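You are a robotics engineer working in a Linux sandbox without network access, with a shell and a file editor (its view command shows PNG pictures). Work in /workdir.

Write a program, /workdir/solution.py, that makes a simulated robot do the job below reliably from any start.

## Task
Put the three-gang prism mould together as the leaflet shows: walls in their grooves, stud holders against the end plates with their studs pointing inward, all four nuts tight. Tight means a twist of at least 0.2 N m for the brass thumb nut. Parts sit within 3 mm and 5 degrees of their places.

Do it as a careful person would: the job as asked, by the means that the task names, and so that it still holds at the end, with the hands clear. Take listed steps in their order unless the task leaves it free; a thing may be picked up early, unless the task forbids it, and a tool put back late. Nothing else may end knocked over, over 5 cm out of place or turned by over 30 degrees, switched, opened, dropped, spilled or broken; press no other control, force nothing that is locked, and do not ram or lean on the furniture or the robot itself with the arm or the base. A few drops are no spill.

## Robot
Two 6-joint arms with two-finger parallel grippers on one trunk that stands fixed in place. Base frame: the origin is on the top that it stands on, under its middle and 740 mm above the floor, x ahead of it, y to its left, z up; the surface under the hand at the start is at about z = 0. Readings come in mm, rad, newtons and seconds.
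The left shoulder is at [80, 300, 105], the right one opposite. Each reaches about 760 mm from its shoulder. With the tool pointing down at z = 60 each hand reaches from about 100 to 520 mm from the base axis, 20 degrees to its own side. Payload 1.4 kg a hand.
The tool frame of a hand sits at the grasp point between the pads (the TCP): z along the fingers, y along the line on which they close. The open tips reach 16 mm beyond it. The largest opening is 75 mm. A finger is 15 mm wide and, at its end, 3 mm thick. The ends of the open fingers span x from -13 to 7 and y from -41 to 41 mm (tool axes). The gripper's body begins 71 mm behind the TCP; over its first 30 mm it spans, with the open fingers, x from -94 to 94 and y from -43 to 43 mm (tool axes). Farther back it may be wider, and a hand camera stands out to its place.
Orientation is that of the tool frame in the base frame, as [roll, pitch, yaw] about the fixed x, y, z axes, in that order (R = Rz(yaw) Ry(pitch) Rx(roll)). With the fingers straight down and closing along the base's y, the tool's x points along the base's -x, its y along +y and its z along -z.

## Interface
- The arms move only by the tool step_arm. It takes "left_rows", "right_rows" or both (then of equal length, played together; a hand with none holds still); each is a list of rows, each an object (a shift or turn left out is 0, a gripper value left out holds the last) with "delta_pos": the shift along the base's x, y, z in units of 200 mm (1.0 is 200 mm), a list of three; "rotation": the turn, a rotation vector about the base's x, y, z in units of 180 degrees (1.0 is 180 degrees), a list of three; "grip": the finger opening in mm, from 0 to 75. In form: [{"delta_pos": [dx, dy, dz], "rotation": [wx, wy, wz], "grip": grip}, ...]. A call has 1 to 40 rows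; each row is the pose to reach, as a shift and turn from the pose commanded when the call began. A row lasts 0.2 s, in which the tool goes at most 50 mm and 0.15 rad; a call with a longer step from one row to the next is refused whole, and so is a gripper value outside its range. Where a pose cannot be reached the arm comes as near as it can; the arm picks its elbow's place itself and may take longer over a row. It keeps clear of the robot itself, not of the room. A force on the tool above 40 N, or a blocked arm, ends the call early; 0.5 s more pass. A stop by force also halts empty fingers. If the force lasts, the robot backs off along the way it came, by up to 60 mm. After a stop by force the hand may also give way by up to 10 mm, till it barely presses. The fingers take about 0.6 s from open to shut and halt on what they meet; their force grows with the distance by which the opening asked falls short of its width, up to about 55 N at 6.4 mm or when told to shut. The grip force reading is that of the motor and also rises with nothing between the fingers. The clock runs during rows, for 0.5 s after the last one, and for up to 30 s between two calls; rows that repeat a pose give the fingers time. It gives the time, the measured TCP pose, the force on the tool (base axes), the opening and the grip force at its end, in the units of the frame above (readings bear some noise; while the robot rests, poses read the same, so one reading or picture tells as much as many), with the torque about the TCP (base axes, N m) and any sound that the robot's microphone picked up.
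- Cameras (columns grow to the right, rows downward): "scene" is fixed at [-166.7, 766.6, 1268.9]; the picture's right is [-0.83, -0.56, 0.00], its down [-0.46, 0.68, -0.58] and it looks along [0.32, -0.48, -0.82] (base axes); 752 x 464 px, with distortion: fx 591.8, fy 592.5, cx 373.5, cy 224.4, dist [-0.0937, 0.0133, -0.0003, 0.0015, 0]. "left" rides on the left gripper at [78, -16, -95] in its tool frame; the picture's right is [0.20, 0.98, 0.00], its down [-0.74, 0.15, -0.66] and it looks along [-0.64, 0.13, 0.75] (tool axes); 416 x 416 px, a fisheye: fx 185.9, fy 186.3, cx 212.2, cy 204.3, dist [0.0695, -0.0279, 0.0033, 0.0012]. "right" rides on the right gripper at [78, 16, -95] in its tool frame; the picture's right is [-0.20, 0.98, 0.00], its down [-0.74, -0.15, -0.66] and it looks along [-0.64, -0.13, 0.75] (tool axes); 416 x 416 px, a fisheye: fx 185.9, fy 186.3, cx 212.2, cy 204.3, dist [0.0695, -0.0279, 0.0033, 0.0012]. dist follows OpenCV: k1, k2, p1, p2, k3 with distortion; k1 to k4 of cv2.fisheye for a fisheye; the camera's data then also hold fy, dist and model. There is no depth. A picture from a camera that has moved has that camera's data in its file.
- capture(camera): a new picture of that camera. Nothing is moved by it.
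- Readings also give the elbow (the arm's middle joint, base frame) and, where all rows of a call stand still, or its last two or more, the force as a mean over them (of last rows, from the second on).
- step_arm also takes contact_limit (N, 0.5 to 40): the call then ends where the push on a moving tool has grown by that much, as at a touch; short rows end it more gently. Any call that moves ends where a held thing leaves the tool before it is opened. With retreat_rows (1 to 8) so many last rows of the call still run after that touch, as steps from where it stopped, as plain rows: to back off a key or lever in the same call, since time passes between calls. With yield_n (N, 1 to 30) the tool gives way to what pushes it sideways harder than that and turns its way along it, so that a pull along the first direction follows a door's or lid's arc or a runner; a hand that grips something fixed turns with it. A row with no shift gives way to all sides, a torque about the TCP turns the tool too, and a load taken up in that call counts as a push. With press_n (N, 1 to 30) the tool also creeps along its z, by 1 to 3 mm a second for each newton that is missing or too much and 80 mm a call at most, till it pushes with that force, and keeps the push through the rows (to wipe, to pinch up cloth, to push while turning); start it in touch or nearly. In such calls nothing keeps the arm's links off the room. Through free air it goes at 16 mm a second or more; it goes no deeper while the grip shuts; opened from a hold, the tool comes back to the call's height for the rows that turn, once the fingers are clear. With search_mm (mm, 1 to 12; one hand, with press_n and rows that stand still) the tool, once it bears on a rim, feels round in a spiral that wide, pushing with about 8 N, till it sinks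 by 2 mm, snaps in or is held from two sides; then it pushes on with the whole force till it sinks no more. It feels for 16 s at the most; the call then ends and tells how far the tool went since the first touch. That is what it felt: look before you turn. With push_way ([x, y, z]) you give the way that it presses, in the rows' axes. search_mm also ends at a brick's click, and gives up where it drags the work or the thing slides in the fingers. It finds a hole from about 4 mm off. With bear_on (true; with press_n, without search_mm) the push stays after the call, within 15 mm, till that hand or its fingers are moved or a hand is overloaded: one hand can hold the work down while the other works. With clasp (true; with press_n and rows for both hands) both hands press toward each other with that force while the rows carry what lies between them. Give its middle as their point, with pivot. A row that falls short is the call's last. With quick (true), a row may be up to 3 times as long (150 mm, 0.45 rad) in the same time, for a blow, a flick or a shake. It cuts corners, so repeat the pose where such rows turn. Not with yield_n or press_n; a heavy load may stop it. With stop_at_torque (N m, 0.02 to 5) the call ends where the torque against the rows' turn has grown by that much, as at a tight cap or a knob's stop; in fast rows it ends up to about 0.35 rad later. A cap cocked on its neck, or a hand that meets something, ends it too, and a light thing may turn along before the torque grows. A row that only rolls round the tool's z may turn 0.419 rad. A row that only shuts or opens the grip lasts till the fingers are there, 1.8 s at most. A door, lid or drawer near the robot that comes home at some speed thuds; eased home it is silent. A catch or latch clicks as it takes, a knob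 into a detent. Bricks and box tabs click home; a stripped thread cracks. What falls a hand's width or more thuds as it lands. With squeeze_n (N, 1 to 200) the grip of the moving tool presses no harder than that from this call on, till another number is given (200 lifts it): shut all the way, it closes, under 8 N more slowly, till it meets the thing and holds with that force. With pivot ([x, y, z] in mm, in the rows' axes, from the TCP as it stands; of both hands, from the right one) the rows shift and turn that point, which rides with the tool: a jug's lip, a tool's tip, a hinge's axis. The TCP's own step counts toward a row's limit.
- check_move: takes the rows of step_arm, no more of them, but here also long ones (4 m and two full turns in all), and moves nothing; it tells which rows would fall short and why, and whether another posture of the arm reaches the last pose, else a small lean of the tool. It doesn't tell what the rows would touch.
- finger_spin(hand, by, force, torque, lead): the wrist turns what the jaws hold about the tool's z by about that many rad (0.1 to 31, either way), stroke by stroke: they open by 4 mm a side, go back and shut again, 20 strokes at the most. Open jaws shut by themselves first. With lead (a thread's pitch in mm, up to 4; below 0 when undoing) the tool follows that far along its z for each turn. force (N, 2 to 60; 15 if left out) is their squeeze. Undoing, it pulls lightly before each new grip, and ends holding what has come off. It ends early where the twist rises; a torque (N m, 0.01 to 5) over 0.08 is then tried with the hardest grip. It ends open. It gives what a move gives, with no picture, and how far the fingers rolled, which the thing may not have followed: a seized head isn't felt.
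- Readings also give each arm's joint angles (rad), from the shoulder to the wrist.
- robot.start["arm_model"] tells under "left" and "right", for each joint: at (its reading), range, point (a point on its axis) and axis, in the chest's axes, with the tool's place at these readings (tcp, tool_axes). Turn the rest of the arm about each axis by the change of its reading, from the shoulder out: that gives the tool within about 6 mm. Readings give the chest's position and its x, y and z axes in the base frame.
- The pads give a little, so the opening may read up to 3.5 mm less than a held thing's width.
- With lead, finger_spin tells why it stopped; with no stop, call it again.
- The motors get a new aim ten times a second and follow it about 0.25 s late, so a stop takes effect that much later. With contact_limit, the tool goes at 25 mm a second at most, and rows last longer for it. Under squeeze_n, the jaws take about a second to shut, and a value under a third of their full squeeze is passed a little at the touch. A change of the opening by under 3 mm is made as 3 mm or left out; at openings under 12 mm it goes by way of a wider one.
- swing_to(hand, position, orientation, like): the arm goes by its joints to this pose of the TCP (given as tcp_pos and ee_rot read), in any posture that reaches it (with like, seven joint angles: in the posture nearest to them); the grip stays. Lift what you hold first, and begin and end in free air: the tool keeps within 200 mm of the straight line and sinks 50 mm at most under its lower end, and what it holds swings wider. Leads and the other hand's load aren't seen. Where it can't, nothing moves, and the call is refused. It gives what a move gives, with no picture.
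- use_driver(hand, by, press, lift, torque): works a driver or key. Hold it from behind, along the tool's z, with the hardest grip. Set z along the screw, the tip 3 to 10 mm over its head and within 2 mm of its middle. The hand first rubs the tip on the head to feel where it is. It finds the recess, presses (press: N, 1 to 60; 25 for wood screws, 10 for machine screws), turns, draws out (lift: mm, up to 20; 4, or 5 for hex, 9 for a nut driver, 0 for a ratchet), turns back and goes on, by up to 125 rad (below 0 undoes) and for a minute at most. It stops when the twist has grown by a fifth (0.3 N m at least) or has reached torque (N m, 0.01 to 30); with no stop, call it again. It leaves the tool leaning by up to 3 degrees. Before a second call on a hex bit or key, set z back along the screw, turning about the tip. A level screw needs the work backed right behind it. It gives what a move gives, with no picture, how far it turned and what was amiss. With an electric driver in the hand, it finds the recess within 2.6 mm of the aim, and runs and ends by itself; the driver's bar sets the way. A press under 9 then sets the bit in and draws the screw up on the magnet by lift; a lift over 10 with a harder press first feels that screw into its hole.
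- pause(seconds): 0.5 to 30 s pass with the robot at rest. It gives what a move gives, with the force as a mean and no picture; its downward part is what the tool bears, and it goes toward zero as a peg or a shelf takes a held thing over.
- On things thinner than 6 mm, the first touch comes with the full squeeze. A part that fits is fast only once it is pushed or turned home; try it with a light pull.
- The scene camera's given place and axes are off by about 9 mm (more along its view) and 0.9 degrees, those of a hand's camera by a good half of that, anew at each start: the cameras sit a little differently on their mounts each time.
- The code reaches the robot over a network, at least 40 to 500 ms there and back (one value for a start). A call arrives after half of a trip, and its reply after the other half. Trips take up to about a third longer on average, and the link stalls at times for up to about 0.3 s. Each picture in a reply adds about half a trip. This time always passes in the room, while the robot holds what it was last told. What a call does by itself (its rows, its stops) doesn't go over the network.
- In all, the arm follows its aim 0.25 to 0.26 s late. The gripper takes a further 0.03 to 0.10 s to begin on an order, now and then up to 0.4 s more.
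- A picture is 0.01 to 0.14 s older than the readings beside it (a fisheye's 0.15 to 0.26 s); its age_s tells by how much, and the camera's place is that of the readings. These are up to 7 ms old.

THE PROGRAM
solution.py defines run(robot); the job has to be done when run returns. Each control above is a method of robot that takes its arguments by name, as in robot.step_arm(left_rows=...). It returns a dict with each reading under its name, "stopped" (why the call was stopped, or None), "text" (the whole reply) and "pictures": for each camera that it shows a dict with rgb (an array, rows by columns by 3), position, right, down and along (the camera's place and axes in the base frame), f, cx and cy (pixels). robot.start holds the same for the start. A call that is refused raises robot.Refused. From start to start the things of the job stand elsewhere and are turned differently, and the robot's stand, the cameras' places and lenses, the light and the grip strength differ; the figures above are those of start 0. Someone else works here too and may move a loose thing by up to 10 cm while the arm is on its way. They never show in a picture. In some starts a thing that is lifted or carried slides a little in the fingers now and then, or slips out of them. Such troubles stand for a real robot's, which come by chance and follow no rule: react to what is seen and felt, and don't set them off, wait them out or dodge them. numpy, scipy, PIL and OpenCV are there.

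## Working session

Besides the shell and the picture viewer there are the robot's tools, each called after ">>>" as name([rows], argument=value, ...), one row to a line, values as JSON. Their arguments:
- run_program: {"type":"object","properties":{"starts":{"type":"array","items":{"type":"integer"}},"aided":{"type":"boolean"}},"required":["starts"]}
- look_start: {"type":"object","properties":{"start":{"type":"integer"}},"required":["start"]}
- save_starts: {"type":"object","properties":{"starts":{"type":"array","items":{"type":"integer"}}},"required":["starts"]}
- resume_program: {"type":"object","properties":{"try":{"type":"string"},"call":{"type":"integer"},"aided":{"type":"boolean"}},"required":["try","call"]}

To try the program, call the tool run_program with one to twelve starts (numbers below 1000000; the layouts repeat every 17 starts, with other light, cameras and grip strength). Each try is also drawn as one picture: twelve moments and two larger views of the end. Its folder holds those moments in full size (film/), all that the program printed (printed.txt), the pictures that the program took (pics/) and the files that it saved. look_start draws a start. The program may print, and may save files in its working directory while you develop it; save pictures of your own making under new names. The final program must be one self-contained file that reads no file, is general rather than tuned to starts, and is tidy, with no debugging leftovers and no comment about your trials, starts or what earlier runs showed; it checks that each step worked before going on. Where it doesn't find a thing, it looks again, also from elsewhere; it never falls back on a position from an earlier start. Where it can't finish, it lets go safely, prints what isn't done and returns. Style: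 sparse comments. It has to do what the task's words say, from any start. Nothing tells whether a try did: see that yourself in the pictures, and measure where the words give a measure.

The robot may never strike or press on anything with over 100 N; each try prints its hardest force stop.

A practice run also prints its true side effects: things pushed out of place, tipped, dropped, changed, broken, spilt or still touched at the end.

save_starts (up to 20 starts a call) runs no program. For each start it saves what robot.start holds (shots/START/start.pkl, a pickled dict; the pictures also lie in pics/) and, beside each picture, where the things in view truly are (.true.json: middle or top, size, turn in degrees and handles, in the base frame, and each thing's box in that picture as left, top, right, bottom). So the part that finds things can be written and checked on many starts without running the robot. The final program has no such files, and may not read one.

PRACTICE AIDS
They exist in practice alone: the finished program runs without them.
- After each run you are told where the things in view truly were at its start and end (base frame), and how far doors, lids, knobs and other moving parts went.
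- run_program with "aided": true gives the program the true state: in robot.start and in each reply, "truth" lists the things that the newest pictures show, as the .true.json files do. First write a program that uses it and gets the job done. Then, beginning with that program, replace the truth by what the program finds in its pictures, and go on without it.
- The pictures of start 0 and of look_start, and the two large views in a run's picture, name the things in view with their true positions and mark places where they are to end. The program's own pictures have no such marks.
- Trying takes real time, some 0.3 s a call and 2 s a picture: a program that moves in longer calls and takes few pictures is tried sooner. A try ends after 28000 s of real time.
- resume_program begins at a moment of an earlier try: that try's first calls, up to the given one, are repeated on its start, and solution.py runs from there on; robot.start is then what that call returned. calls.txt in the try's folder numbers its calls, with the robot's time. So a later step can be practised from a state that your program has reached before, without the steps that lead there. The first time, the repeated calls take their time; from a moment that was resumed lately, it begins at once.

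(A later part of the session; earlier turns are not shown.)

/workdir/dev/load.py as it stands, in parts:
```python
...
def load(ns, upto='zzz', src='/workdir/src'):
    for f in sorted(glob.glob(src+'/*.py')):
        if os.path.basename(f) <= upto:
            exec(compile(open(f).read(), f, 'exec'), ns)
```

```bash
cd /workdir; L=runs/031_start34/log.txt; grep -E "snug" $L | cut -c1-150; echo; awk '/^\[748 /{c=1} /^\[765 /{c=0} c' $L | grep -vE "route|review|held|mould" | cut -c1-170;  echo; awk '/^\[862 /{c=1} /^\[894 /{c=0} c' $L | grep -vE "review|sight|held wide" | cut -c1-190
```

```text
[722 1350s]   snug 0.08 0.24 [0.07, 0.16, 0.24] [ 1.7 -1.4  0.5] 24.80 -0.03 [  7.94  -6.29  -3.95  10.78   5.79 -42.3 ]
[723 1352s]   snug 0.13 0.37 [-0.03, 0.14, 0.37] [-1.1  2.2 -0.2] 24.80 -0.07 [  8.28  -4.    -7.97  11.64   5.32 -49.94]
[724 1353s]   snug 0.15 0.38 [0.1, 0.25, 0.38] [-1.3  1.3 -0.5] 24.80 -0.09 [  8.44  -2.92  -9.09  12.97   4.84 -51.24]
[725 1354s]   snug 0.17 0.46 [-0.02, 0.03, 0.46] [ 2.3 -2.2 -0.2] 24.80 -0.11 [  8.64  -3.9   -5.94  12.52   5.34 -47.78]
[845 1617s]   snug 0.08 0.20 [0.0, -0.03, 0.2] [ 0.2 -0.9 -0.1] 24.80 -0.04 [  2.1  -13.67  -8.86  -8.94 -13.37 -29.98]
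[846 1618s]   snug 0.14 0.38 [-0.05, -0.03, 0.36] [ 5.4 -3.4 -0.6] 24.80 -0.09 [  2.22 -15.36  -4.85 -12.09 -14.1  -36.51]
[847 1620s]   snug 0.16 0.34 [0.03, -0.04, 0.33] [ 3.  -1.7 -0.7] 24.80 -0.11 [  2.89 -16.35  -4.08 -12.37 -13.47 -36.93]
[848 1621s]   snug 0.18 0.35 [0.32, 0.17, 0.34] [ 1.8 -1.9  0.7] 24.80 -0.13 [  2.97 -17.33  -2.16 -14.58 -13.71 -40.82]
[849 1622s]   snug 0.20 0.38 [0.21, 0.08, 0.38] [ 1.3 -2.4 -0.6] 24.80 -0.15 [  3.14 -17.89  -1.43 -15.07 -13.5  -45.31]
[850 1623s]   snug 0.22 0.41 [0.26, 0.12, 0.4] [ 1.8 -2.3  0.3] 24.80 -0.17 [  3.37 -18.29  -0.4  -15.7  -13.12 -42.78]
[851 1624s]   snug 0.24 0.43 [0.23, 0.15, 0.43] [ 1.5 -1.4  0.2] 24.80 -0.19 [  3.5  -19.04   0.82 -16.94 -12.8  -45.98]
[852 1625s]   snug 0.26 0.40 [0.26, 0.12, 0.39] [ 2.2 -1.3 -0.2] 24.80 -0.21 [  3.71 -19.43   1.47 -16.55 -12.67 -41.78]
[853 1626s]   snug 0.28 0.34 [0.23, 0.16, 0.33] [ 2.3 -2.3  0.3] 24.80 -0.23 [  4.01 -19.95   2.15 -16.33 -12.45 -42.46]
[854 1628s]   snug 0.30 0.32 [0.18, 0.08, 0.32] [ 0.7 -0.4  0.1] 24.40 -0.26 [  4.   -20.55   3.51 -16.74 -11.58 -39.2 ]
[855 1629s]   snug 0.33 0.22 [0.22, 0.11, 0.22] [ 1.6 -0.8  0.4] 24.40 -0.30 [  3.41 -21.39   4.77 -14.79 -10.57 -24.64]
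[856 1630s]   snug 0.38 0.27 [0.17, 0.12, 0.27] [ 1.9 -1.5 -0.6] 24.40 -0.34 [  4.17 -22.96   7.22 -16.39 -11.01 -28.34]
[857 1631s]   snug 0.42 0.32 [0.21, 0.14, 0.31] [ 2.1 -1.6  0.5] 24.10 -0.37 [  3.44 -23.83   8.6  -16.69 -13.14 -35.71]
[858 1632s]   snug 0.45 0.30 [0.36, 0.17, 0.3] [ 1.8 -2.9  0.7] 24.10 -0.40 [  3.8  -24.71  10.03 -17.9  -13.89 -42.46]
[859 1633s]   snug 0.48 0.40 [0.31, 0.09, 0.39] [ 5.2 -3.9  0.6] 24.10 -0.42 [  4.45 -25.02  10.73 -17.19 -14.65 -45.48]
[860 1634s]   snug 0.50 0.47 [0.22, 0.12, 0.46] [ 5.4 -4.4  0.4] 24.10 -0.44 [  4.37 -24.82  10.25 -16.75 -15.11 -47.23]
[1007 1938s]   snug 0.08 0.23 [-0.09, 0.02, 0.23] [-1.5 -1.6 -1.1] 24.40 -0.05 [ 2.32 12.82 -3.06 13.54  0.77 36.96]
[1008 1939s]   snug 0.13 0.28 [-0.16, 0.24, 0.28] [-0.3 -0.8  0.4] 24.40 -0.09 [-0.43 10.88 -0.75 10.42 -1.34 37.36]
[1009 1940s]   snug 0.17 0.31 [-0.27, 0.28, 0.31] [ 0.6 -1.5  0.7] 24.40 -0.12 [-0.36 13.26 -4.37 12.87 -1.56 47.8 ]
[1010 1941s]   snug 0.20 0.30 [-0.28, 0.25, 0.3] [-0.3 -2.   0. ] 24.10 -0.15 [-2.15 14.47 -5.74 14.33 -4.7  46.24]
[1011 1942s]   snug 0.23 0.30 [-0.2, 0.17, 0.3] [0.3 0.5 1.6] 24.10 -0.18 [ 2.62 13.82 -4.62 12.9  -1.9  50.05]
[1012 1943s]   snug 0.26 0.34 [-0.26, 0.38, 0.34] [ 0.1 -2.3 -0.1] 24.10 -0.21 [-0.62 14.02 -5.7  13.36 -3.52 52.92]
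[1013 1944s]   snug 0.28 0.30 [-0.36, 0.43, 0.3] [ 0.1 -1.2  0.1] 24.10 -0.22 [-1.38 15.32 -6.68 13.93 -3.1  56.85]
[1014 1946s]   snug 0.31 0.38 [-0.36, 0.41, 0.38] [-0.7 -1.1  0.1] 24.10 -0.25 [-2.58 15.05 -6.09 11.73 -3.28 59.24]
[1015 1947s]   snug 0.33 0.34 [-0.27, 0.49, 0.34] [ 0.3 -1.8  0.2] 24.10 -0.28 [-2.38 14.21 -5.95 12.15 -3.99 56.22]
[1016 1948s]   snug 0.36 0.37 [-0.31, 0.33, 0.37] [ 0.1 -1.  -0.1] 24.10 -0.30 [-0.27 12.19 -3.48  9.23 -2.55 57.88]
[1017 1949s]   snug 0.38 0.38 [-0.25, 0.41, 0.38] [-0.2 -2.3  0.3] 24.10 -0.31 [-1.72 13.43 -4.66  8.55 -3.88 64.97]
[1018 1950s]   snug 0.40 0.38 [-0.18, 0.36, 0.38] [-0.5 -1.4 -0.1] 24.10 -0.33 [-0.93 10.83 -1.29  6.71 -3.5  61.53]
[1019 1951s]   snug 0.42 0.44 [-0.31, 0.37, 0.44] [ 0.5 -1.1 -0.1] 24.10 -0.35 [-1.21 14.13 -5.06 10.64 -3.22 67.82]
[1020 1952s]   snug 0.44 0.42 [-0.17, 0.55, 0.42] [ 0.9 -2.8  0.5] 24.10 -0.37 [-1.75 12.86 -4.37  9.24 -4.47 64.12]
[1021 1954s]   snug 0.46 0.43 [-0.22, 0.39, 0.43] [-1.3 -1.3  0.4] 24.10 -0.38 [-0.86 13.59 -5.52  8.64 -3.21 73.01]
[1022 1955s]   snug 0.48 0.45 [-0.34, 0.22, 0.45] [-0.4 -0.2 -0.3] 24.10 -0.41 [-1.65 13.21 -5.28 10.21 -4.44 69.77]
[1023 1956s]   snug 0.50 0.47 [-0.17, 0.38, 0.47] [-1.2 -1.9 -0.5] 24.10 -0.42 [-2.22  9.43 -0.77  4.84 -4.59 70.43]

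[748 1393s] OFFSET [-0.69 -0.48  5.94] [-0.49  0.6  -0.35] [ 2.2 -0.6  0.6]
[748 1393s] RESULT nut 0 [-0.69 -0.48  5.94] [-0.49  0.6  -0.35]
[750 1398s] PULL -0.06 [-24.5  13.9 -10.2] 11
[753 1402s]   reach [-0.51  1.2   1.7  -0.1  -0.09 -0.  ]
[753 1402s] CHECKPOINT 753
[753 1402s] TIGHTEN left 1.75 [ 0.21  0.   -0.98]
[756 1410s] nut height [ 0.19 -0.19  5.28] 0.84 58.55
[758 1413s]   reach [ 0.31  0.43  1.6  -0.11 -0.22  0.06]
[759 1413s] nut height [ 0.16 -0.2   5.49] 0.81 61.77
[761 1418s] STROKE 0 False 5.49 0.05 [-7.2  5.3 -0.8] 25.20 [  0.  11. -13.  14.   4. -12.]
[764 1427s] STROKE 1 False 5.21 0.04 [-1.6  0.3 -0.3] 24.80 [  2.  11.  -9.  14.  12. -10.]
[767 1436s] STROKE 2 False 4.93 0.02 [-4.2  3.3  0.1] 24.80 [  1.  12.  -9.  15.  12. -12.]
[770 1445s] STROKE 3 False 4.65 0.04 [-2.4  1.  -0.1] 25.20 [  2.  18. -15.  19.  13. -12.]
[773 1450s]   reach [-0.5  -0.15 -0.16  0.05  0.1  -0.12]
[774 1450s] nut height [ 0.11 -0.19  4.37] 0.85 60.10
[776 1457s] STROKE 4 False 4.37 0.08 [-6.   3.2  0.4] 24.80 [  0.   8.  -4.  13.  12. -11.]
[779 1466s] STROKE 5 False 4.09 0.04 [-5.   2.7 -0.7] 24.80 [ 1.  9. -1.  9. 15. -7.]
[782 1474s] STROKE 6 False 3.81 0.07 [-5.5  2.4 -0.6] 25.20 [  4.  13.  -9.  14.  14. -10.]
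[785 1484s] STROKE 7 False 3.54 0.06 [-3.4  1.5 -0.2] 24.80 [  1.  12.  -5.  12.  12. -12.]
[788 1489s]   reach [ 1.79  1.09  2.82 -0.29 -0.23  0.19]
[789 1489s] nut height [ 0.16 -0.23  3.29] 0.78 60.14
[791 1495s] STROKE 8 False 3.29 0.12 [-1.3  1.3 -0.4] 24.80 [  2.   3.  -9.  12.  -2. -14.]
[794 1504s] STROKE 9 False 3.01 0.06 [-3.9  3.4  0.8] 25.20 [  4.  12. -11.   9.   1. -10.]
[797 1513s] STROKE 10 False 2.73 0.03 [-4.7  3.2  0. ] 25.20 [ 4.  8. -2.  1.  3. -7.]
[800 1522s] STROKE 11 False 2.46 0.07 [-4.4  3.6 -0.9] 24.80 [  4.   9.  -8.   4.   1. -11.]
[803 1527s]   reach [ 0.02  0.89  1.24 -0.18  0.05  0.04]
[804 1527s] nut height [ 0.03 -0.14  2.11] 0.83 61.93
[806 1533s] STROKE 12 False 2.11 -0.03 [-0.2  0.1  0.8] 25.20 [ 3. -6.  4. -7. -1. -9.]
[809 1542s] STROKE 13 False 1.83 0.03 [ 3.  -2.8  3.5] 25.20 [  3.   4.  11.  -6.   5. -10.]
[812 1551s] STROKE 14 False 1.55 0.06 [-1.7  0.9  0.3] 24.80 [  3.  14.  -5.   8.   6. -16.]
[815 1560s] STROKE 15 False 1.28 0.13 [ 0.8 -0.8  0.5] 25.20 [  5.   6.   1.  -3.  -0. -10.]
[818 1565s]   reach [ 0.87 -1.6   0.86 -0.23 -0.24  0.1 ]
[819 1565s] nut height [ 0.04 -0.21  1.13] 0.85 60.12
[821 1571s] STROKE 16 False 1.13 0.08 [-3.6  2.9  0.6] 25.20 [  0.   2.  -1.  -0.   2. -11.]
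[824 1580s] STROKE 17 False 0.86 0.02 [-2.9  2.6 -0.7] 24.80 [  0.  11.  -3.  11.  13. -15.]
[827 1588s] STROKE 18 False 0.58 0.02 [-6.4  3.8 -0.2] 24.80 [ 3.  8. -5. 14. 18. -8.]
[830 1597s] STROKE 19 False 0.30 0.03 [-3.   2.1  0.9] 25.20 [  2.  12.  -1.   8.  14. -15.]
[833 1602s]   reach [ 0.1  -2.39  2.49 -0.32 -0.25 -0.26]
[834 1602s] nut height [ 0.02 -0.21  0.01] 0.90 60.10
[836 1606s] STOPPED stopped in row 3 (left hand): the torque grew by the amount asked; the commanded pose is now the measured one
[836 1606s] TEXT stopped in row 3 (left hand): the torque grew by the amount asked; the commanded pose is now the measured one
[837 1607s] STROKE 20 True 0.01 0.02 [0.8 0.2 0.3] 25.20 [ 0. -0.  1. -0. -1.  1.]
[840 1612s]   reach [-0.22 -0.97  1.27 -0.25  0.01 -0.02]
[841 1612s] nut height [-0.05 -0.08 -0.06] 0.83 60.12
[843 1615s]   reach [-0.94  3.01  0.22  0.34  0.39  0.08]
[845 1617s]   snug 0.08 0.20 [0.0, -0.03, 0.2] [ 0.2 -0.9 -0.1] 24.80 -0.04 [  2.1  -13.67  -8.86  -8.94 -13.37 -29.98]
[846 1618s]   snug 0.14 0.38 [-0.05, -0.03, 0.36] [ 5.4 -3.4 -0.6] 24.80 -0.09 [  2.22 -15.36  -4.85 -12.09 -14.1  -36.51]
[847 1620s]   snug 0.16 0.34 [0.03, -0.04, 0.33] [ 3.  -1.7 -0.7] 24.80 -0.11 [  2.89 -16.35  -4.08 -12.37 -13.47 -36.93]
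[848 1621s]   snug 0.18 0.35 [0.32, 0.17, 0.34] [ 1.8 -1.9  0.7] 24.80 -0.13 [  2.97 -17.33  -2.16 -14.58 -13.71 -40.82]
[849 1622s]   snug 0.20 0.38 [0.21, 0.08, 0.38] [ 1.3 -2.4 -0.6] 24.80 -0.15 [  3.14 -17.89  -1.43 -15.07 -13.5  -45.31]
[850 1623s]   snug 0.22 0.41 [0.26, 0.12, 0.4] [ 1.8 -2.3  0.3] 24.80 -0.17 [  3.37 -18.29  -0.4  -15.7  -13.12 -42.78]
[851 1624s]   snug 0.24 0.43 [0.23, 0.15, 0.43] [ 1.5 -1.4  0.2] 24.80 -0.19 [  3.5  -19.04   0.82 -16.94 -12.8  -45.98]
[852 1625s]   snug 0.26 0.40 [0.26, 0.12, 0.39] [ 2.2 -1.3 -0.2] 24.80 -0.21 [  3.71 -19.43   1.47 -16.55 -12.67 -41.78]
[853 1626s]   snug 0.28 0.34 [0.23, 0.16, 0.33] [ 2.3 -2.3  0.3] 24.80 -0.23 [  4.01 -19.95   2.15 -16.33 -12.45 -42.46]
[854 1628s]   snug 0.30 0.32 [0.18, 0.08, 0.32] [ 0.7 -0.4  0.1] 24.40 -0.26 [  4.   -20.55   3.51 -16.74 -11.58 -39.2 ]
[855 1629s]   snug 0.33 0.22 [0.22, 0.11, 0.22] [ 1.6 -0.8  0.4] 24.40 -0.30 [  3.41 -21.39   4.77 -14.79 -10.57 -24.64]
[856 1630s]   snug 0.38 0.27 [0.17, 0.12, 0.27] [ 1.9 -1.5 -0.6] 24.40 -0.34 [  4.17 -22.96   7.22 -16.39 -11.01 -28.34]
[857 1631s]   snug 0.42 0.32 [0.21, 0.14, 0.31] [ 2.1 -1.6  0.5] 24.10 -0.37 [  3.44 -23.83   8.6  -16.69 -13.14 -35.71]
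[858 1632s]   snug 0.45 0.30 [0.36, 0.17, 0.3] [ 1.8 -2.9  0.7] 24.10 -0.40 [  3.8  -24.71  10.03 -17.9  -13.89 -42.46]
[859 1633s]   snug 0.48 0.40 [0.31, 0.09, 0.39] [ 5.2 -3.9  0.6] 24.10 -0.42 [  4.45 -25.02  10.73 -17.19 -14.65 -45.48]
[860 1634s]   snug 0.50 0.47 [0.22, 0.12, 0.46] [ 5.4 -4.4  0.4] 24.10 -0.44 [  4.37 -24.82  10.25 -16.75 -15.11 -47.23]
[862 1637s]   reach [-0.4  -0.58 -0.63 -0.    0.15  0.02]
[862 1637s] CHECKPOINT 862
[862 1637s] PLAN nut 1.93 right [ 161.6  -128.24    0.  ] [ 0.  0. -1.] [ 318.11 -123.86   60.  ] True [1.93 1.94]
[866 1648s] sight nut [0.13 0.15 1.16] [ 0.08 -0.1  -0.  ] 0.81 52.29
[867 1650s]   reach [-0.29  1.31  0.17  0.41 -0.37  0.13]
[868 1650s] sight nut [-0.07 -0.01  0.17] [ 0.06 -0.    0.  ] 0.81 53.38
[871 1654s]   reach [-0.23  0.33  0.39  0.01 -0.11 -0.01]
[872 1654s] sight nut [-0.23  0.52  0.93] [0.09 0.16 0.  ] 0.84 57.61
[872 1654s] before closing [-0.43  0.82  1.33]
[873 1656s] closed 24.80 54.90
[874 1658s]   reach [-1.46  0.07  0.58 -0.02  0.02  0.  ]
[879 1666s] OFFSET [ 0.17 -2.74 26.75] [ 0.08  0.26 -0.37] [2.2 1.4 0.8]
[881 1669s] OFFSET [ 1.11 -0.66 17.3 ] [0.05 0.15 0.17] [-2.  -0.5 -0.1]
[883 1672s] OFFSET [4.22 5.58 4.04] [ 5.73 -3.37  0.05] [-1.8 -0.2 -0.5]
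[883 1672s] TROUBLE the right arm refused a move (row 1 steps farther than a row can; nothing moved)
[883 1672s] CHECKPOINT 883
[884 1674s]   reach [-1.15 -0.55  0.48  0.16 -0.16  0.06]
[889 1684s]   reach [ 0.73 -1.03  0.93 -0.43 -0.21  0.1 ]
[891 1687s] set down [-0.15  0.85 -6.47  0.12 -0.37 -0.12]
[893 1690s]   reach [-0.11  0.02 -0.17 -0.04 -0.06 -0.  ]
[893 1690s] PLAN nut 1.93 right [ 259.85 -479.15    0.  ] [ 0.  0. -1.] [ 318.11 -123.86   60.  ] True [1.93 1.94]
[898 1703s] sight nut [-0.19 -0.09  0.53] [-0.09  0.14 -0.  ] 0.80 54.18
[899 1704s]   reach [ 0.5  -1.51  1.18 -0.12  0.13  0.11]
[900 1704s] sight nut [-0.38 -0.48  0.17] [-0.04  0.    0.  ] 0.81 54.28
[901 1706s]   reach [ 0.13 -0.77  0.17 -0.12 -0.24  0.04]
[902 1706s] sight nut [0.32 0.07 0.14] [ 0.   -0.03  0.  ] 0.81 57.53
[902 1706s] before closing [ 0.43 -0.7   0.31]
[903 1708s] closed 24.80 54.50
[904 1710s]   reach [-0.61  0.01  0.17 -0.2  -0.06 -0.03]
[910 1726s] OFFSET [-0.13 -1.3  25.94] [ 0.09  0.11 -0.38] [0.9 1.4 1.3]
[912 1729s] OFFSET [ 1.18  0.59 16.42] [ 0.12 -0.04  0.02] [-0.4  1.6  0.6]
[914 1732s] OFFSET [4.01 5.25 5.08] [ 5.7  -3.41 -0.01] [-1.4  0.2  0.9]
[914 1732s] TROUBLE the right arm refused a move (row 1 steps farther than a row can; nothing moved)
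[914 1732s] CHECKPOINT 914
[915 1734s]   reach [-0.62  0.18 -0.1   0.18 -0.09  0.04]
[921 1742s]   reach [ 0.    0.76  0.44  0.2  -0.04  0.21]
[923 1746s] set down [-0.23 -0.9  -4.75  0.21 -0.17 -0.25]
[925 1749s]   reach [-0.2  -0.24  0.83  0.35 -0.11 -0.02]
[925 1749s] PLAN nut 1.93 right [199.77 -90.9    0.  ] [ 0.  0. -1.] [ 318.11 -123.86   60.  ] True [1.93 1.95]
[928 1753s] sight nut [ 0.13 -0.19  2.53] [ 0.15 -0.   -0.  ] 0.86 51.52
[929 1755s]   reach [ 0.09  1.04  1.3   0.47 -0.16  0.32]
[930 1755s] sight nut [0.42 0.03 0.3 ] [0.07 0.08 0.  ] 0.85 54.47
[933 1760s]   reach [ 0.19  1.28  0.46  0.23 -0.05 -0.09]
[934 1760s] sight nut [-0.21  0.31  0.24] [ 0.09 -0.01 -0.  ] 0.80 56.63
[934 1760s] before closing [-0.03  1.57  0.7 ]
[935 1762s] closed 24.40 54.90
[936 1763s]   reach [ 0.53  0.56 -0.02  0.18 -0.12 -0.06]
[941 1769s] OFFSET [ 1.96 -0.61 25.69] [-0.05  0.51  0.11] [0.  0.4 0.9]
[943 1772s] OFFSET [ 0.45 -0.39 17.76] [ 0.28 -0.3  -0.1 ] [-0.9 -0.3  0.8]
[945 1774s] OFFSET [-0.2   0.58 10.46] [-0.45  0.35  0.05] [-0.4  0.3  0.3]
[948 1782s] OFFSET [-0.03  0.05  6.62] [-0.39  0.32  0.9 ] [0.  0.1 0.1]
[948 1782s] RESULT nut 0 [-0.03  0.05  6.62] [-0.39  0.32  0.9 ]
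[950 1787s] PULL 0.64 [-2.9 -1.4 -7.7] 12
[953 1791s]   reach [-0.07  0.36  1.58  0.25 -0.38  0.02]
[953 1791s] CHECKPOINT 953
[953 1791s] TIGHTEN right 3.14 [ 0.  0. -1.]
[956 1798s] nut height [0.06 0.11 5.99] 0.77 54.07
[958 1802s]   reach [ 0.44  0.7   2.13 -0.19 -0.23 -0.08]
[959 1802s] nut height [0.04 0.15 5.92] 0.80 56.75
[961 1809s] STROKE 0 False 5.92 0.09 [3.8 1.8 1.3] 24.80 [ -2. -13.   5.  -2. -11.  11.]
[964 1820s] STROKE 1 False 5.42 0.10 [3.6 2.5 0.2] 24.80 [ -5. -10.   6.  -4. -12.  16.]
[967 1831s] STROKE 2 False 4.92 0.08 [1.5 1.8 0. ] 24.80 [ -3. -16.   9. -10.  -4.  18.]
[970 1842s] STROKE 3 False 4.42 0.05 [4.3 1.6 2.3] 24.80 [-3. -8.  6. -7. -9.  9.]
[972 1847s]   reach [ 0.33  0.56  0.27  0.11 -0.11  0.07]
[973 1847s] nut height [0.03 0.15 3.95] 0.80 57.55
[975 1854s] STROKE 4 False 3.95 0.03 [5.3 2.9 2.4] 24.80 [ -3. -14.  11.  -9.  -7.  15.]
[978 1865s] STROKE 5 False 3.45 0.09 [3.3 1.5 0.3] 24.80 [ -2. -13.   9.  -8.  -5.  17.]
[981 1875s] STROKE 6 False 2.95 0.09 [2.5 1.6 1.5] 24.80 [ -3. -10.   5.  -3.  -9.  10.]
[984 1886s] STROKE 7 False 2.45 0.06 [4.  0.9 1.1] 24.80 [ -3. -13.   8.  -7.  -6.  17.]
[987 1892s]   reach [-0.1   0.61 -0.35 -0.27  0.26 -0.31]
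[988 1892s] nut height [0.06 0.09 2.02] 0.76 56.57
[990 1900s] STROKE 8 False 2.02 0.05 [1.5 0.8 2. ] 24.80 [ -4. -10.   8.  -8.  -7.  12.]
[993 1910s] STROKE 9 False 1.52 0.07 [4.2 2.  1.7] 24.80 [ -5. -14.  10. -10.  -5.  17.]
[996 1921s] STROKE 10 False 1.02 0.13 [4.  1.7 1.4] 24.80 [ -3. -12.   8.  -8.  -2.  25.]
[999 1929s] STOPPED stopped in row 3 (right hand): the torque grew by the amount asked; the commanded pose is now the measured one
[999 1929s] TEXT stopped in row 3 (right hand): the torque grew by the amount asked; the commanded pose is now the measured one
[1000 1930s] STROKE 11 True 0.52 0.05 [ 0.8 -0.6 -0.3] 24.80 [-1. -0. -0. -0. -1. -2.]
[1003 1934s]   reach [-0.6  -1.27 -2.37 -0.44  0.42 -0.2 ]
[1004 1934s] nut height [0.12 0.12 0.49] 0.75 57.36
[1005 1935s]   reach [ 0.49  1.09  0.33  0.22 -0.07  0.28]
[1007 1938s]   snug 0.08 0.23 [-0.09, 0.02, 0.23] [-1.5 -1.6 -1.1] 24.40 -0.05 [ 2.32 12.82 -3.06 13.54  0.77 36.96]
[1008 1939s]   snug 0.13 0.28 [-0.16, 0.24, 0.28] [-0.3 -0.8  0.4] 24.40 -0.09 [-0.43 10.88 -0.75 10.42 -1.34 37.36]
[1009 1940s]   snug 0.17 0.31 [-0.27, 0.28, 0.31] [ 0.6 -1.5  0.7] 24.40 -0.12 [-0.36 13.26 -4.37 12.87 -1.56 47.8 ]
[1010 1941s]   snug 0.20 0.30 [-0.28, 0.25, 0.3] [-0.3 -2.   0. ] 24.10 -0.15 [-2.15 14.47 -5.74 14.33 -4.7  46.24]
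[1011 1942s]   snug 0.23 0.30 [-0.2, 0.17, 0.3] [0.3 0.5 1.6] 24.10 -0.18 [ 2.62 13.82 -4.62 12.9  -1.9  50.05]
[1012 1943s]   snug 0.26 0.34 [-0.26, 0.38, 0.34] [ 0.1 -2.3 -0.1] 24.10 -0.21 [-0.62 14.02 -5.7  13.36 -3.52 52.92]
[1013 1944s]   snug 0.28 0.30 [-0.36, 0.43, 0.3] [ 0.1 -1.2  0.1] 24.10 -0.22 [-1.38 15.32 -6.68 13.93 -3.1  56.85]
[1014 1946s]   snug 0.31 0.38 [-0.36, 0.41, 0.38] [-0.7 -1.1  0.1] 24.10 -0.25 [-2.58 15.05 -6.09 11.73 -3.28 59.24]
[1015 1947s]   snug 0.33 0.34 [-0.27, 0.49, 0.34] [ 0.3 -1.8  0.2] 24.10 -0.28 [-2.38 14.21 -5.95 12.15 -3.99 56.22]
[1016 1948s]   snug 0.36 0.37 [-0.31, 0.33, 0.37] [ 0.1 -1.  -0.1] 24.10 -0.30 [-0.27 12.19 -3.48  9.23 -2.55 57.88]
[1017 1949s]   snug 0.38 0.38 [-0.25, 0.41, 0.38] [-0.2 -2.3  0.3] 24.10 -0.31 [-1.72 13.43 -4.66  8.55 -3.88 64.97]
[1018 1950s]   snug 0.40 0.38 [-0.18, 0.36, 0.38] [-0.5 -1.4 -0.1] 24.10 -0.33 [-0.93 10.83 -1.29  6.71 -3.5  61.53]
[1019 1951s]   snug 0.42 0.44 [-0.31, 0.37, 0.44] [ 0.5 -1.1 -0.1] 24.10 -0.35 [-1.21 14.13 -5.06 10.64 -3.22 67.82]
[1020 1952s]   snug 0.44 0.42 [-0.17, 0.55, 0.42] [ 0.9 -2.8  0.5] 24.10 -0.37 [-1.75 12.86 -4.37  9.24 -4.47 64.12]
[1021 1954s]   snug 0.46 0.43 [-0.22, 0.39, 0.43] [-1.3 -1.3  0.4] 24.10 -0.38 [-0.86 13.59 -5.52  8.64 -3.21 73.01]
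[1022 1955s]   snug 0.48 0.45 [-0.34, 0.22, 0.45] [-0.4 -0.2 -0.3] 24.10 -0.41 [-1.65 13.21 -5.28 10.21 -4.44 69.77]
[1023 1956s]   snug 0.50 0.47 [-0.17, 0.38, 0.47] [-1.2 -1.9 -0.5] 24.10 -0.42 [-2.22  9.43 -0.77  4.84 -4.59 70.43]
[1025 1959s]   reach [-0.81 -0.05  0.92  0.18 -0.32  0.01]
[1025 1959s] CHECKPOINT 1025
[1025 1959s] PLAN nut 2.33 right [230.5   -1.13   0.  ] [ 0.1   0.   -0.99] [ 417.64 -133.59   60.  ] True [2.33]
[1029 1966s] sight nut [0.01 0.01 1.82] [ 0.14 -0.15  0.  ] 0.76 54.27
[1030 1968s]   reach [-0.16  0.5  -0.16  0.16 -0.23  0.17]
[1031 1968s] sight nut [ 0.2   0.07 -0.06] [-0.08 -0.11 -0.  ] 0.80 56.42
[1034 1972s]   reach [-0.07  0.73  0.7   0.44 -0.08 -0.1 ]
[1035 1972s] sight nut [-0.33 -0.04  0.93] [0.11 0.14 0.  ] 0.89 58.10
[1035 1972s] before closing [-0.38  0.67  1.63]
[1036 1974s] closed 24.40 54.80
[1037 1976s]   reach [-0.94  0.05  0.62  0.23 -0.12  0.13]
[1042 1982s] OFFSET [ 0.61  0.43 24.33] [ 0.24 -0.06  0.07] [8.1 3.1 0.6]
[1044 1985s] OFFSET [ 1.11  0.65 20.62] [-0.21 -0.12  0.09] [ 0.1 -0.4  1.1]
[1046 1987s] OFFSET [-0.09 -0.04 11.29] [-0.05  0.34  0.3 ] [-0.4  0.3  1.6]
[1049 1995s] OFFSET [-2.89  0.31  9.46] [-0.5   1.99  0.62] [-2.3 -1.5 -1.2]
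[1049 1995s] RESULT nut 0 [-2.89  0.31  9.46] [-0.5   1.99  0.62]
[1050 1997s]   reach [-0.28 -0.01  0.49  0.04 -0.03 -0.07]
[1052 1998s] OFFSET [ 1.09 -0.75 26.01] [-0.2   0.08  0.22] [3.8 2.8 0.8]
[1054 2001s] OFFSET [-0.96 -1.29 19.69] [-0.14 -0.01 -0.06] [ 0.1 -0.3  0. ]
[1056 2004s] OFFSET [ 0.79  0.4  11.31] [ 0.08 -0.1  -0.14] [1.7 1.2 3.3]
[1059 2011s] OFFSET [ 0.3   0.32 11.48] [-0.06 -0.54  0.26] [1.3 1.6 1. ]
[1059 2011s] RESULT nut 1 [ 0.3   0.32 11.48] [-0.06 -0.54  0.26]
[1060 2014s]   reach [-0.   -0.22 -0.52 -0.03  0.08 -0.06]
[1062 2015s] OFFSET [ 0.   -1.87 29.29] [-0.97 -0.11 -0.28] [-0.2 -0.8  0.3]
[1064 2018s] OFFSET [ 1.27  0.37 18.25] [-0.09  0.15  0.14] [0.7 0.9 0.2]
[1066 2020s] OFFSET [ 1.22  0.74 11.39] [-0.01  0.3  -0.08] [2.9 2.7 5.4]
[1068 2023s] OFFSET [ 0.17 -0.26 11.52] [-0.03 -0.2   0.23] [1.9 1.7 4.9]
[1071 2030s] OFFSET [-0.21 -0.27 11.54] [-0.14 -0.88  0.34] [-1.8 -0.9  0.2]
[1071 2030s] RESULT nut 2 [-0.21 -0.27 11.54] [-0.14 -0.88  0.34]
[1072 2033s]   reach [-0.22 -0.43 -0.88 -0.07  0.17 -0.06]
[1074 2034s] OFFSET [-0.64 -1.77 29.59] [-0.46 -0.04 -0.08] [-4.1 -3.  -2.3]
[1076 2037s] OFFSET [ 0.02  1.79 16.3 ] [0.2  0.58 0.14] [-2.  -0.9 -1.7]
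[1078 2040s] OFFSET [ 0.96 -0.56 12.89] [-0.08 -0.37 -0.14] [0.2 0.3 0.8]
[1081 2047s] OFFSET [ 1.36 -1.39 11.25] [-0.44 -0.98  0.43] [-2.4 -1.  -1.3]
[1081 2047s] RESULT nut 3 [ 1.36 -1.39 11.25] [-0.44 -0.98  0.43]
[1082 2049s]   reach [ 0.26 -0.84 -0.5   0.06  0.1  -0.14]
[1082 2049s] TROUBLE a thumb nut does not catch its thread
[1082 2049s] CHECKPOINT 1082
[1083 2051s]   reach [-0.14  0.85  0.25 -0.09 -0.06  0.14]
[1083 2051s] TROUBLE there is no place to put the thumb nut down
[1083 2051s] CHECKPOINT 1083
[1084 2052s]   reach [ 0.24 -0.14 -0.33 -0.02  0.04 -0.06]
[1084 2052s] TROUBLE there is no place to put the thumb nut down
[1084 2052s] CHECKPOINT 1084
[1085 2054s]   reach [-1.13 -0.14 -1.28 -0.11  0.19  0.05]
[1085 2054s] TROUBLE there is no place to put the thumb nut down
[1085 2054s] CHECKPOINT 1085
[1086 2056s]   reach [-0.64 -0.19  0.32  0.06 -0.08 -0.07]
[1086 2056s] TROUBLE there is no place to put the thumb nut down
[1086 2056s] CHECKPOINT 1086
[1087 2058s]   reach [-0.06 -0.7  -1.25 -0.09  0.16  0.03]
[1087 2058s] TROUBLE there is no place to put the thumb nut down
[1087 2058s] CHECKPOINT 1087
[1088 2059s]   reach [-0.52  0.19 -0.72 -0.02 -0.02 -0.03]
[1088 2059s] TROUBLE there is no place to put the thumb nut down
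[1088 2059s] CHECKPOINT 1088
[1089 2061s]   reach [ 0.1  -0.04 -1.6  -0.05  0.11 -0.  ]
[1089 2061s] TROUBLE there is no place to put the thumb nut down
[1089 2061s] CHECKPOINT 1089
[1090 2063s]   reach [ 0.18  0.22 -1.38 -0.06  0.13  0.02]
[1090 2063s] TROUBLE there is no place to put the thumb nut down
[1090 2063s] CHECKPOINT 1090
[1091 2065s]   reach [ 0.21 -0.41  1.9   0.23 -0.43 -0.07]
[1091 2065s] TROUBLE there is no place to put the thumb nut down
[1091 2065s] CHECKPOINT 1091
[1092 2066s]   reach [-0.63 -0.14 -4.46 -0.31  0.79  0.07]
[1092 2066s] TROUBLE there is no place to put the thumb nut down
[1092 2066s] CHECKPOINT 1092
[1093 2068s]   reach [ 0.35  0.45  2.68  0.3  -0.55 -0.05]
[1093 2068s] TROUBLE there is no place to put the thumb nut down
[1093 2068s] CHECKPOINT 1093
[1093 2068s] CRASH Traceback (most recent call last):
  File "<string>", line 5, in guarded
  File "solution.py", line 4, in <lambda>
    guarded(b, lambda: b.assemble())
                       ~~~~~~~~~~^^
  File "/workdir/src/h_job.py", line 212, in assemble
    self.persist(lambda: self.advance(kind, seat), lambda: self.occupant(kind, seat), 12)
    ~~~~~~~~~~~~^^^^^^^^^^^^^^^^^^^^^^^^^^^^^^^^^^^^^^^^^^^^^^^^^^^^^^^^^^^^^^^^^^^^^^^^^
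  File "/workdir/src/h_job.py", line 207, in persist
    raise Stuck(trouble)
<run_path>.Stuck: there is no place to put the thumb nut down

[1093 2068s] CHECKPOINT 1093
[1093 2068s] END cpu 92.06 real 3552.93

[862 1637s]   reach [-0.4  -0.58 -0.63 -0.    0.15  0.02]
[862 1637s] CHECKPOINT 862
[862 1637s] PLAN nut 1.93 right [ 161.6  -128.24    0.  ] [ 0.  0. -1.] [ 318.11 -123.86   60.  ] True [1.93 1.94]
[863 1640s] route left 2 8.01
[864 1644s] route right 2 0.52
[867 1650s]   reach [-0.29  1.31  0.17  0.41 -0.37  0.13]
[871 1654s]   reach [-0.23  0.33  0.39  0.01 -0.11 -0.01]
[872 1654s] before closing [-0.43  0.82  1.33]
[873 1656s] closed 24.80 54.90
[874 1658s]   reach [-1.46  0.07  0.58 -0.02  0.02  0.  ]
[875 1658s] held [-0.07 -0.14  0.4  -0.04  0.23  0.  ] 0.78 37.13 at [-0.46  0.   19.08]
[875 1658s] route right 4 1.50
[879 1666s] held [ 0.41  0.11  0.03 -0.03 -0.15 -0.  ] 0.84 38.52 at [-0.45 -0.13 19.48]
[879 1666s] mould [-1.57  0.79 -0.22] [ 0.47 -0.01  0.35] 0.91 484.10
[879 1666s] OFFSET [ 0.17 -2.74 26.75] [ 0.08  0.26 -0.37] [2.2 1.4 0.8]
[881 1669s] held [ 0.46  0.15 -0.03 -0.07 -0.11 -0.  ] 0.81 39.11 at [-0.1   0.13 19.11]
[881 1669s] mould [ 0.63 -1.23 -0.21] [ 0.02 -0.02 -0.33] 0.90 504.70
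[881 1669s] OFFSET [ 1.11 -0.66 17.3 ] [0.05 0.15 0.17] [-2.  -0.5 -0.1]
[883 1672s] held [-3.89 -1.07  6.46  0.01 -6.83  0.01] 1.00 36.53 at [-6.62 -1.07 25.35]
[883 1672s] mould [-0.06  0.13 -0.06] [ 0.04 -0.01 -0.  ] 0.87 517.12
[883 1672s] OFFSET [4.22 5.58 4.04] [ 5.73 -3.37  0.05] [-1.8 -0.2 -0.5]
[883 1672s] TROUBLE the right arm refused a move (row 1 steps farther than a row can; nothing moved)
[883 1672s] CHECKPOINT 883
[884 1674s]   reach [-1.15 -0.55  0.48  0.16 -0.16  0.06]
[884 1674s] route right 4 0.42
[887 1681s] held [-0.64 -0.14  0.56  0.03  0.02  0.01] 0.97 35.78 at [-6.62 -1.07 25.35]
[889 1684s]   reach [ 0.73 -1.03  0.93 -0.43 -0.21  0.1 ]
[891 1687s] set down [-0.15  0.85 -6.47  0.12 -0.37 -0.12]
[893 1690s]   reach [-0.11  0.02 -0.17 -0.04 -0.06 -0.  ]
[893 1690s] PLAN nut 1.93 right [ 259.85 -479.15    0.  ] [ 0.  0. -1.] [ 318.11 -123.86   60.  ] True [1.93 1.94]
```

```bash
cd /workdir; python3 - <<'E'
import pickle
s=pickle.load(open('shots/0/start.pkl','rb'))
print(s['arm_model']['left']['range'])
E
ls runs/031_start34; tail -30 runs/031_start34/calls.txt | cut -c1-200 | head -5; sed -n '672,678p' runs/031_start34/calls.txt | cut -c1-200
```

```text
[[-2.58309, 3.01942], [-1.53589, 2.05949], [0.0, 0.0], [0.03491, 3.05433], [-1.53589, 1.53589], [0.03491, 3.10669], [-2.05949, 2.05949]]
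calls.txt
ckpt
dbg
film
film.png
log.txt
pics
printed.txt
solution.py
1064 2017.9 s capture
1065 2020.4 s step_arm
1066 2020.6 s capture
1067 2023.0 s step_arm
1068 2023.2 s capture
672 1219.1 s capture
673 1221.7 s step_arm
674 1225.6 s step_arm
675 1229.5 s step_arm
676 1232.0 s step_arm
677 1236.0 s step_arm
678 1239.9 s step_arm
```

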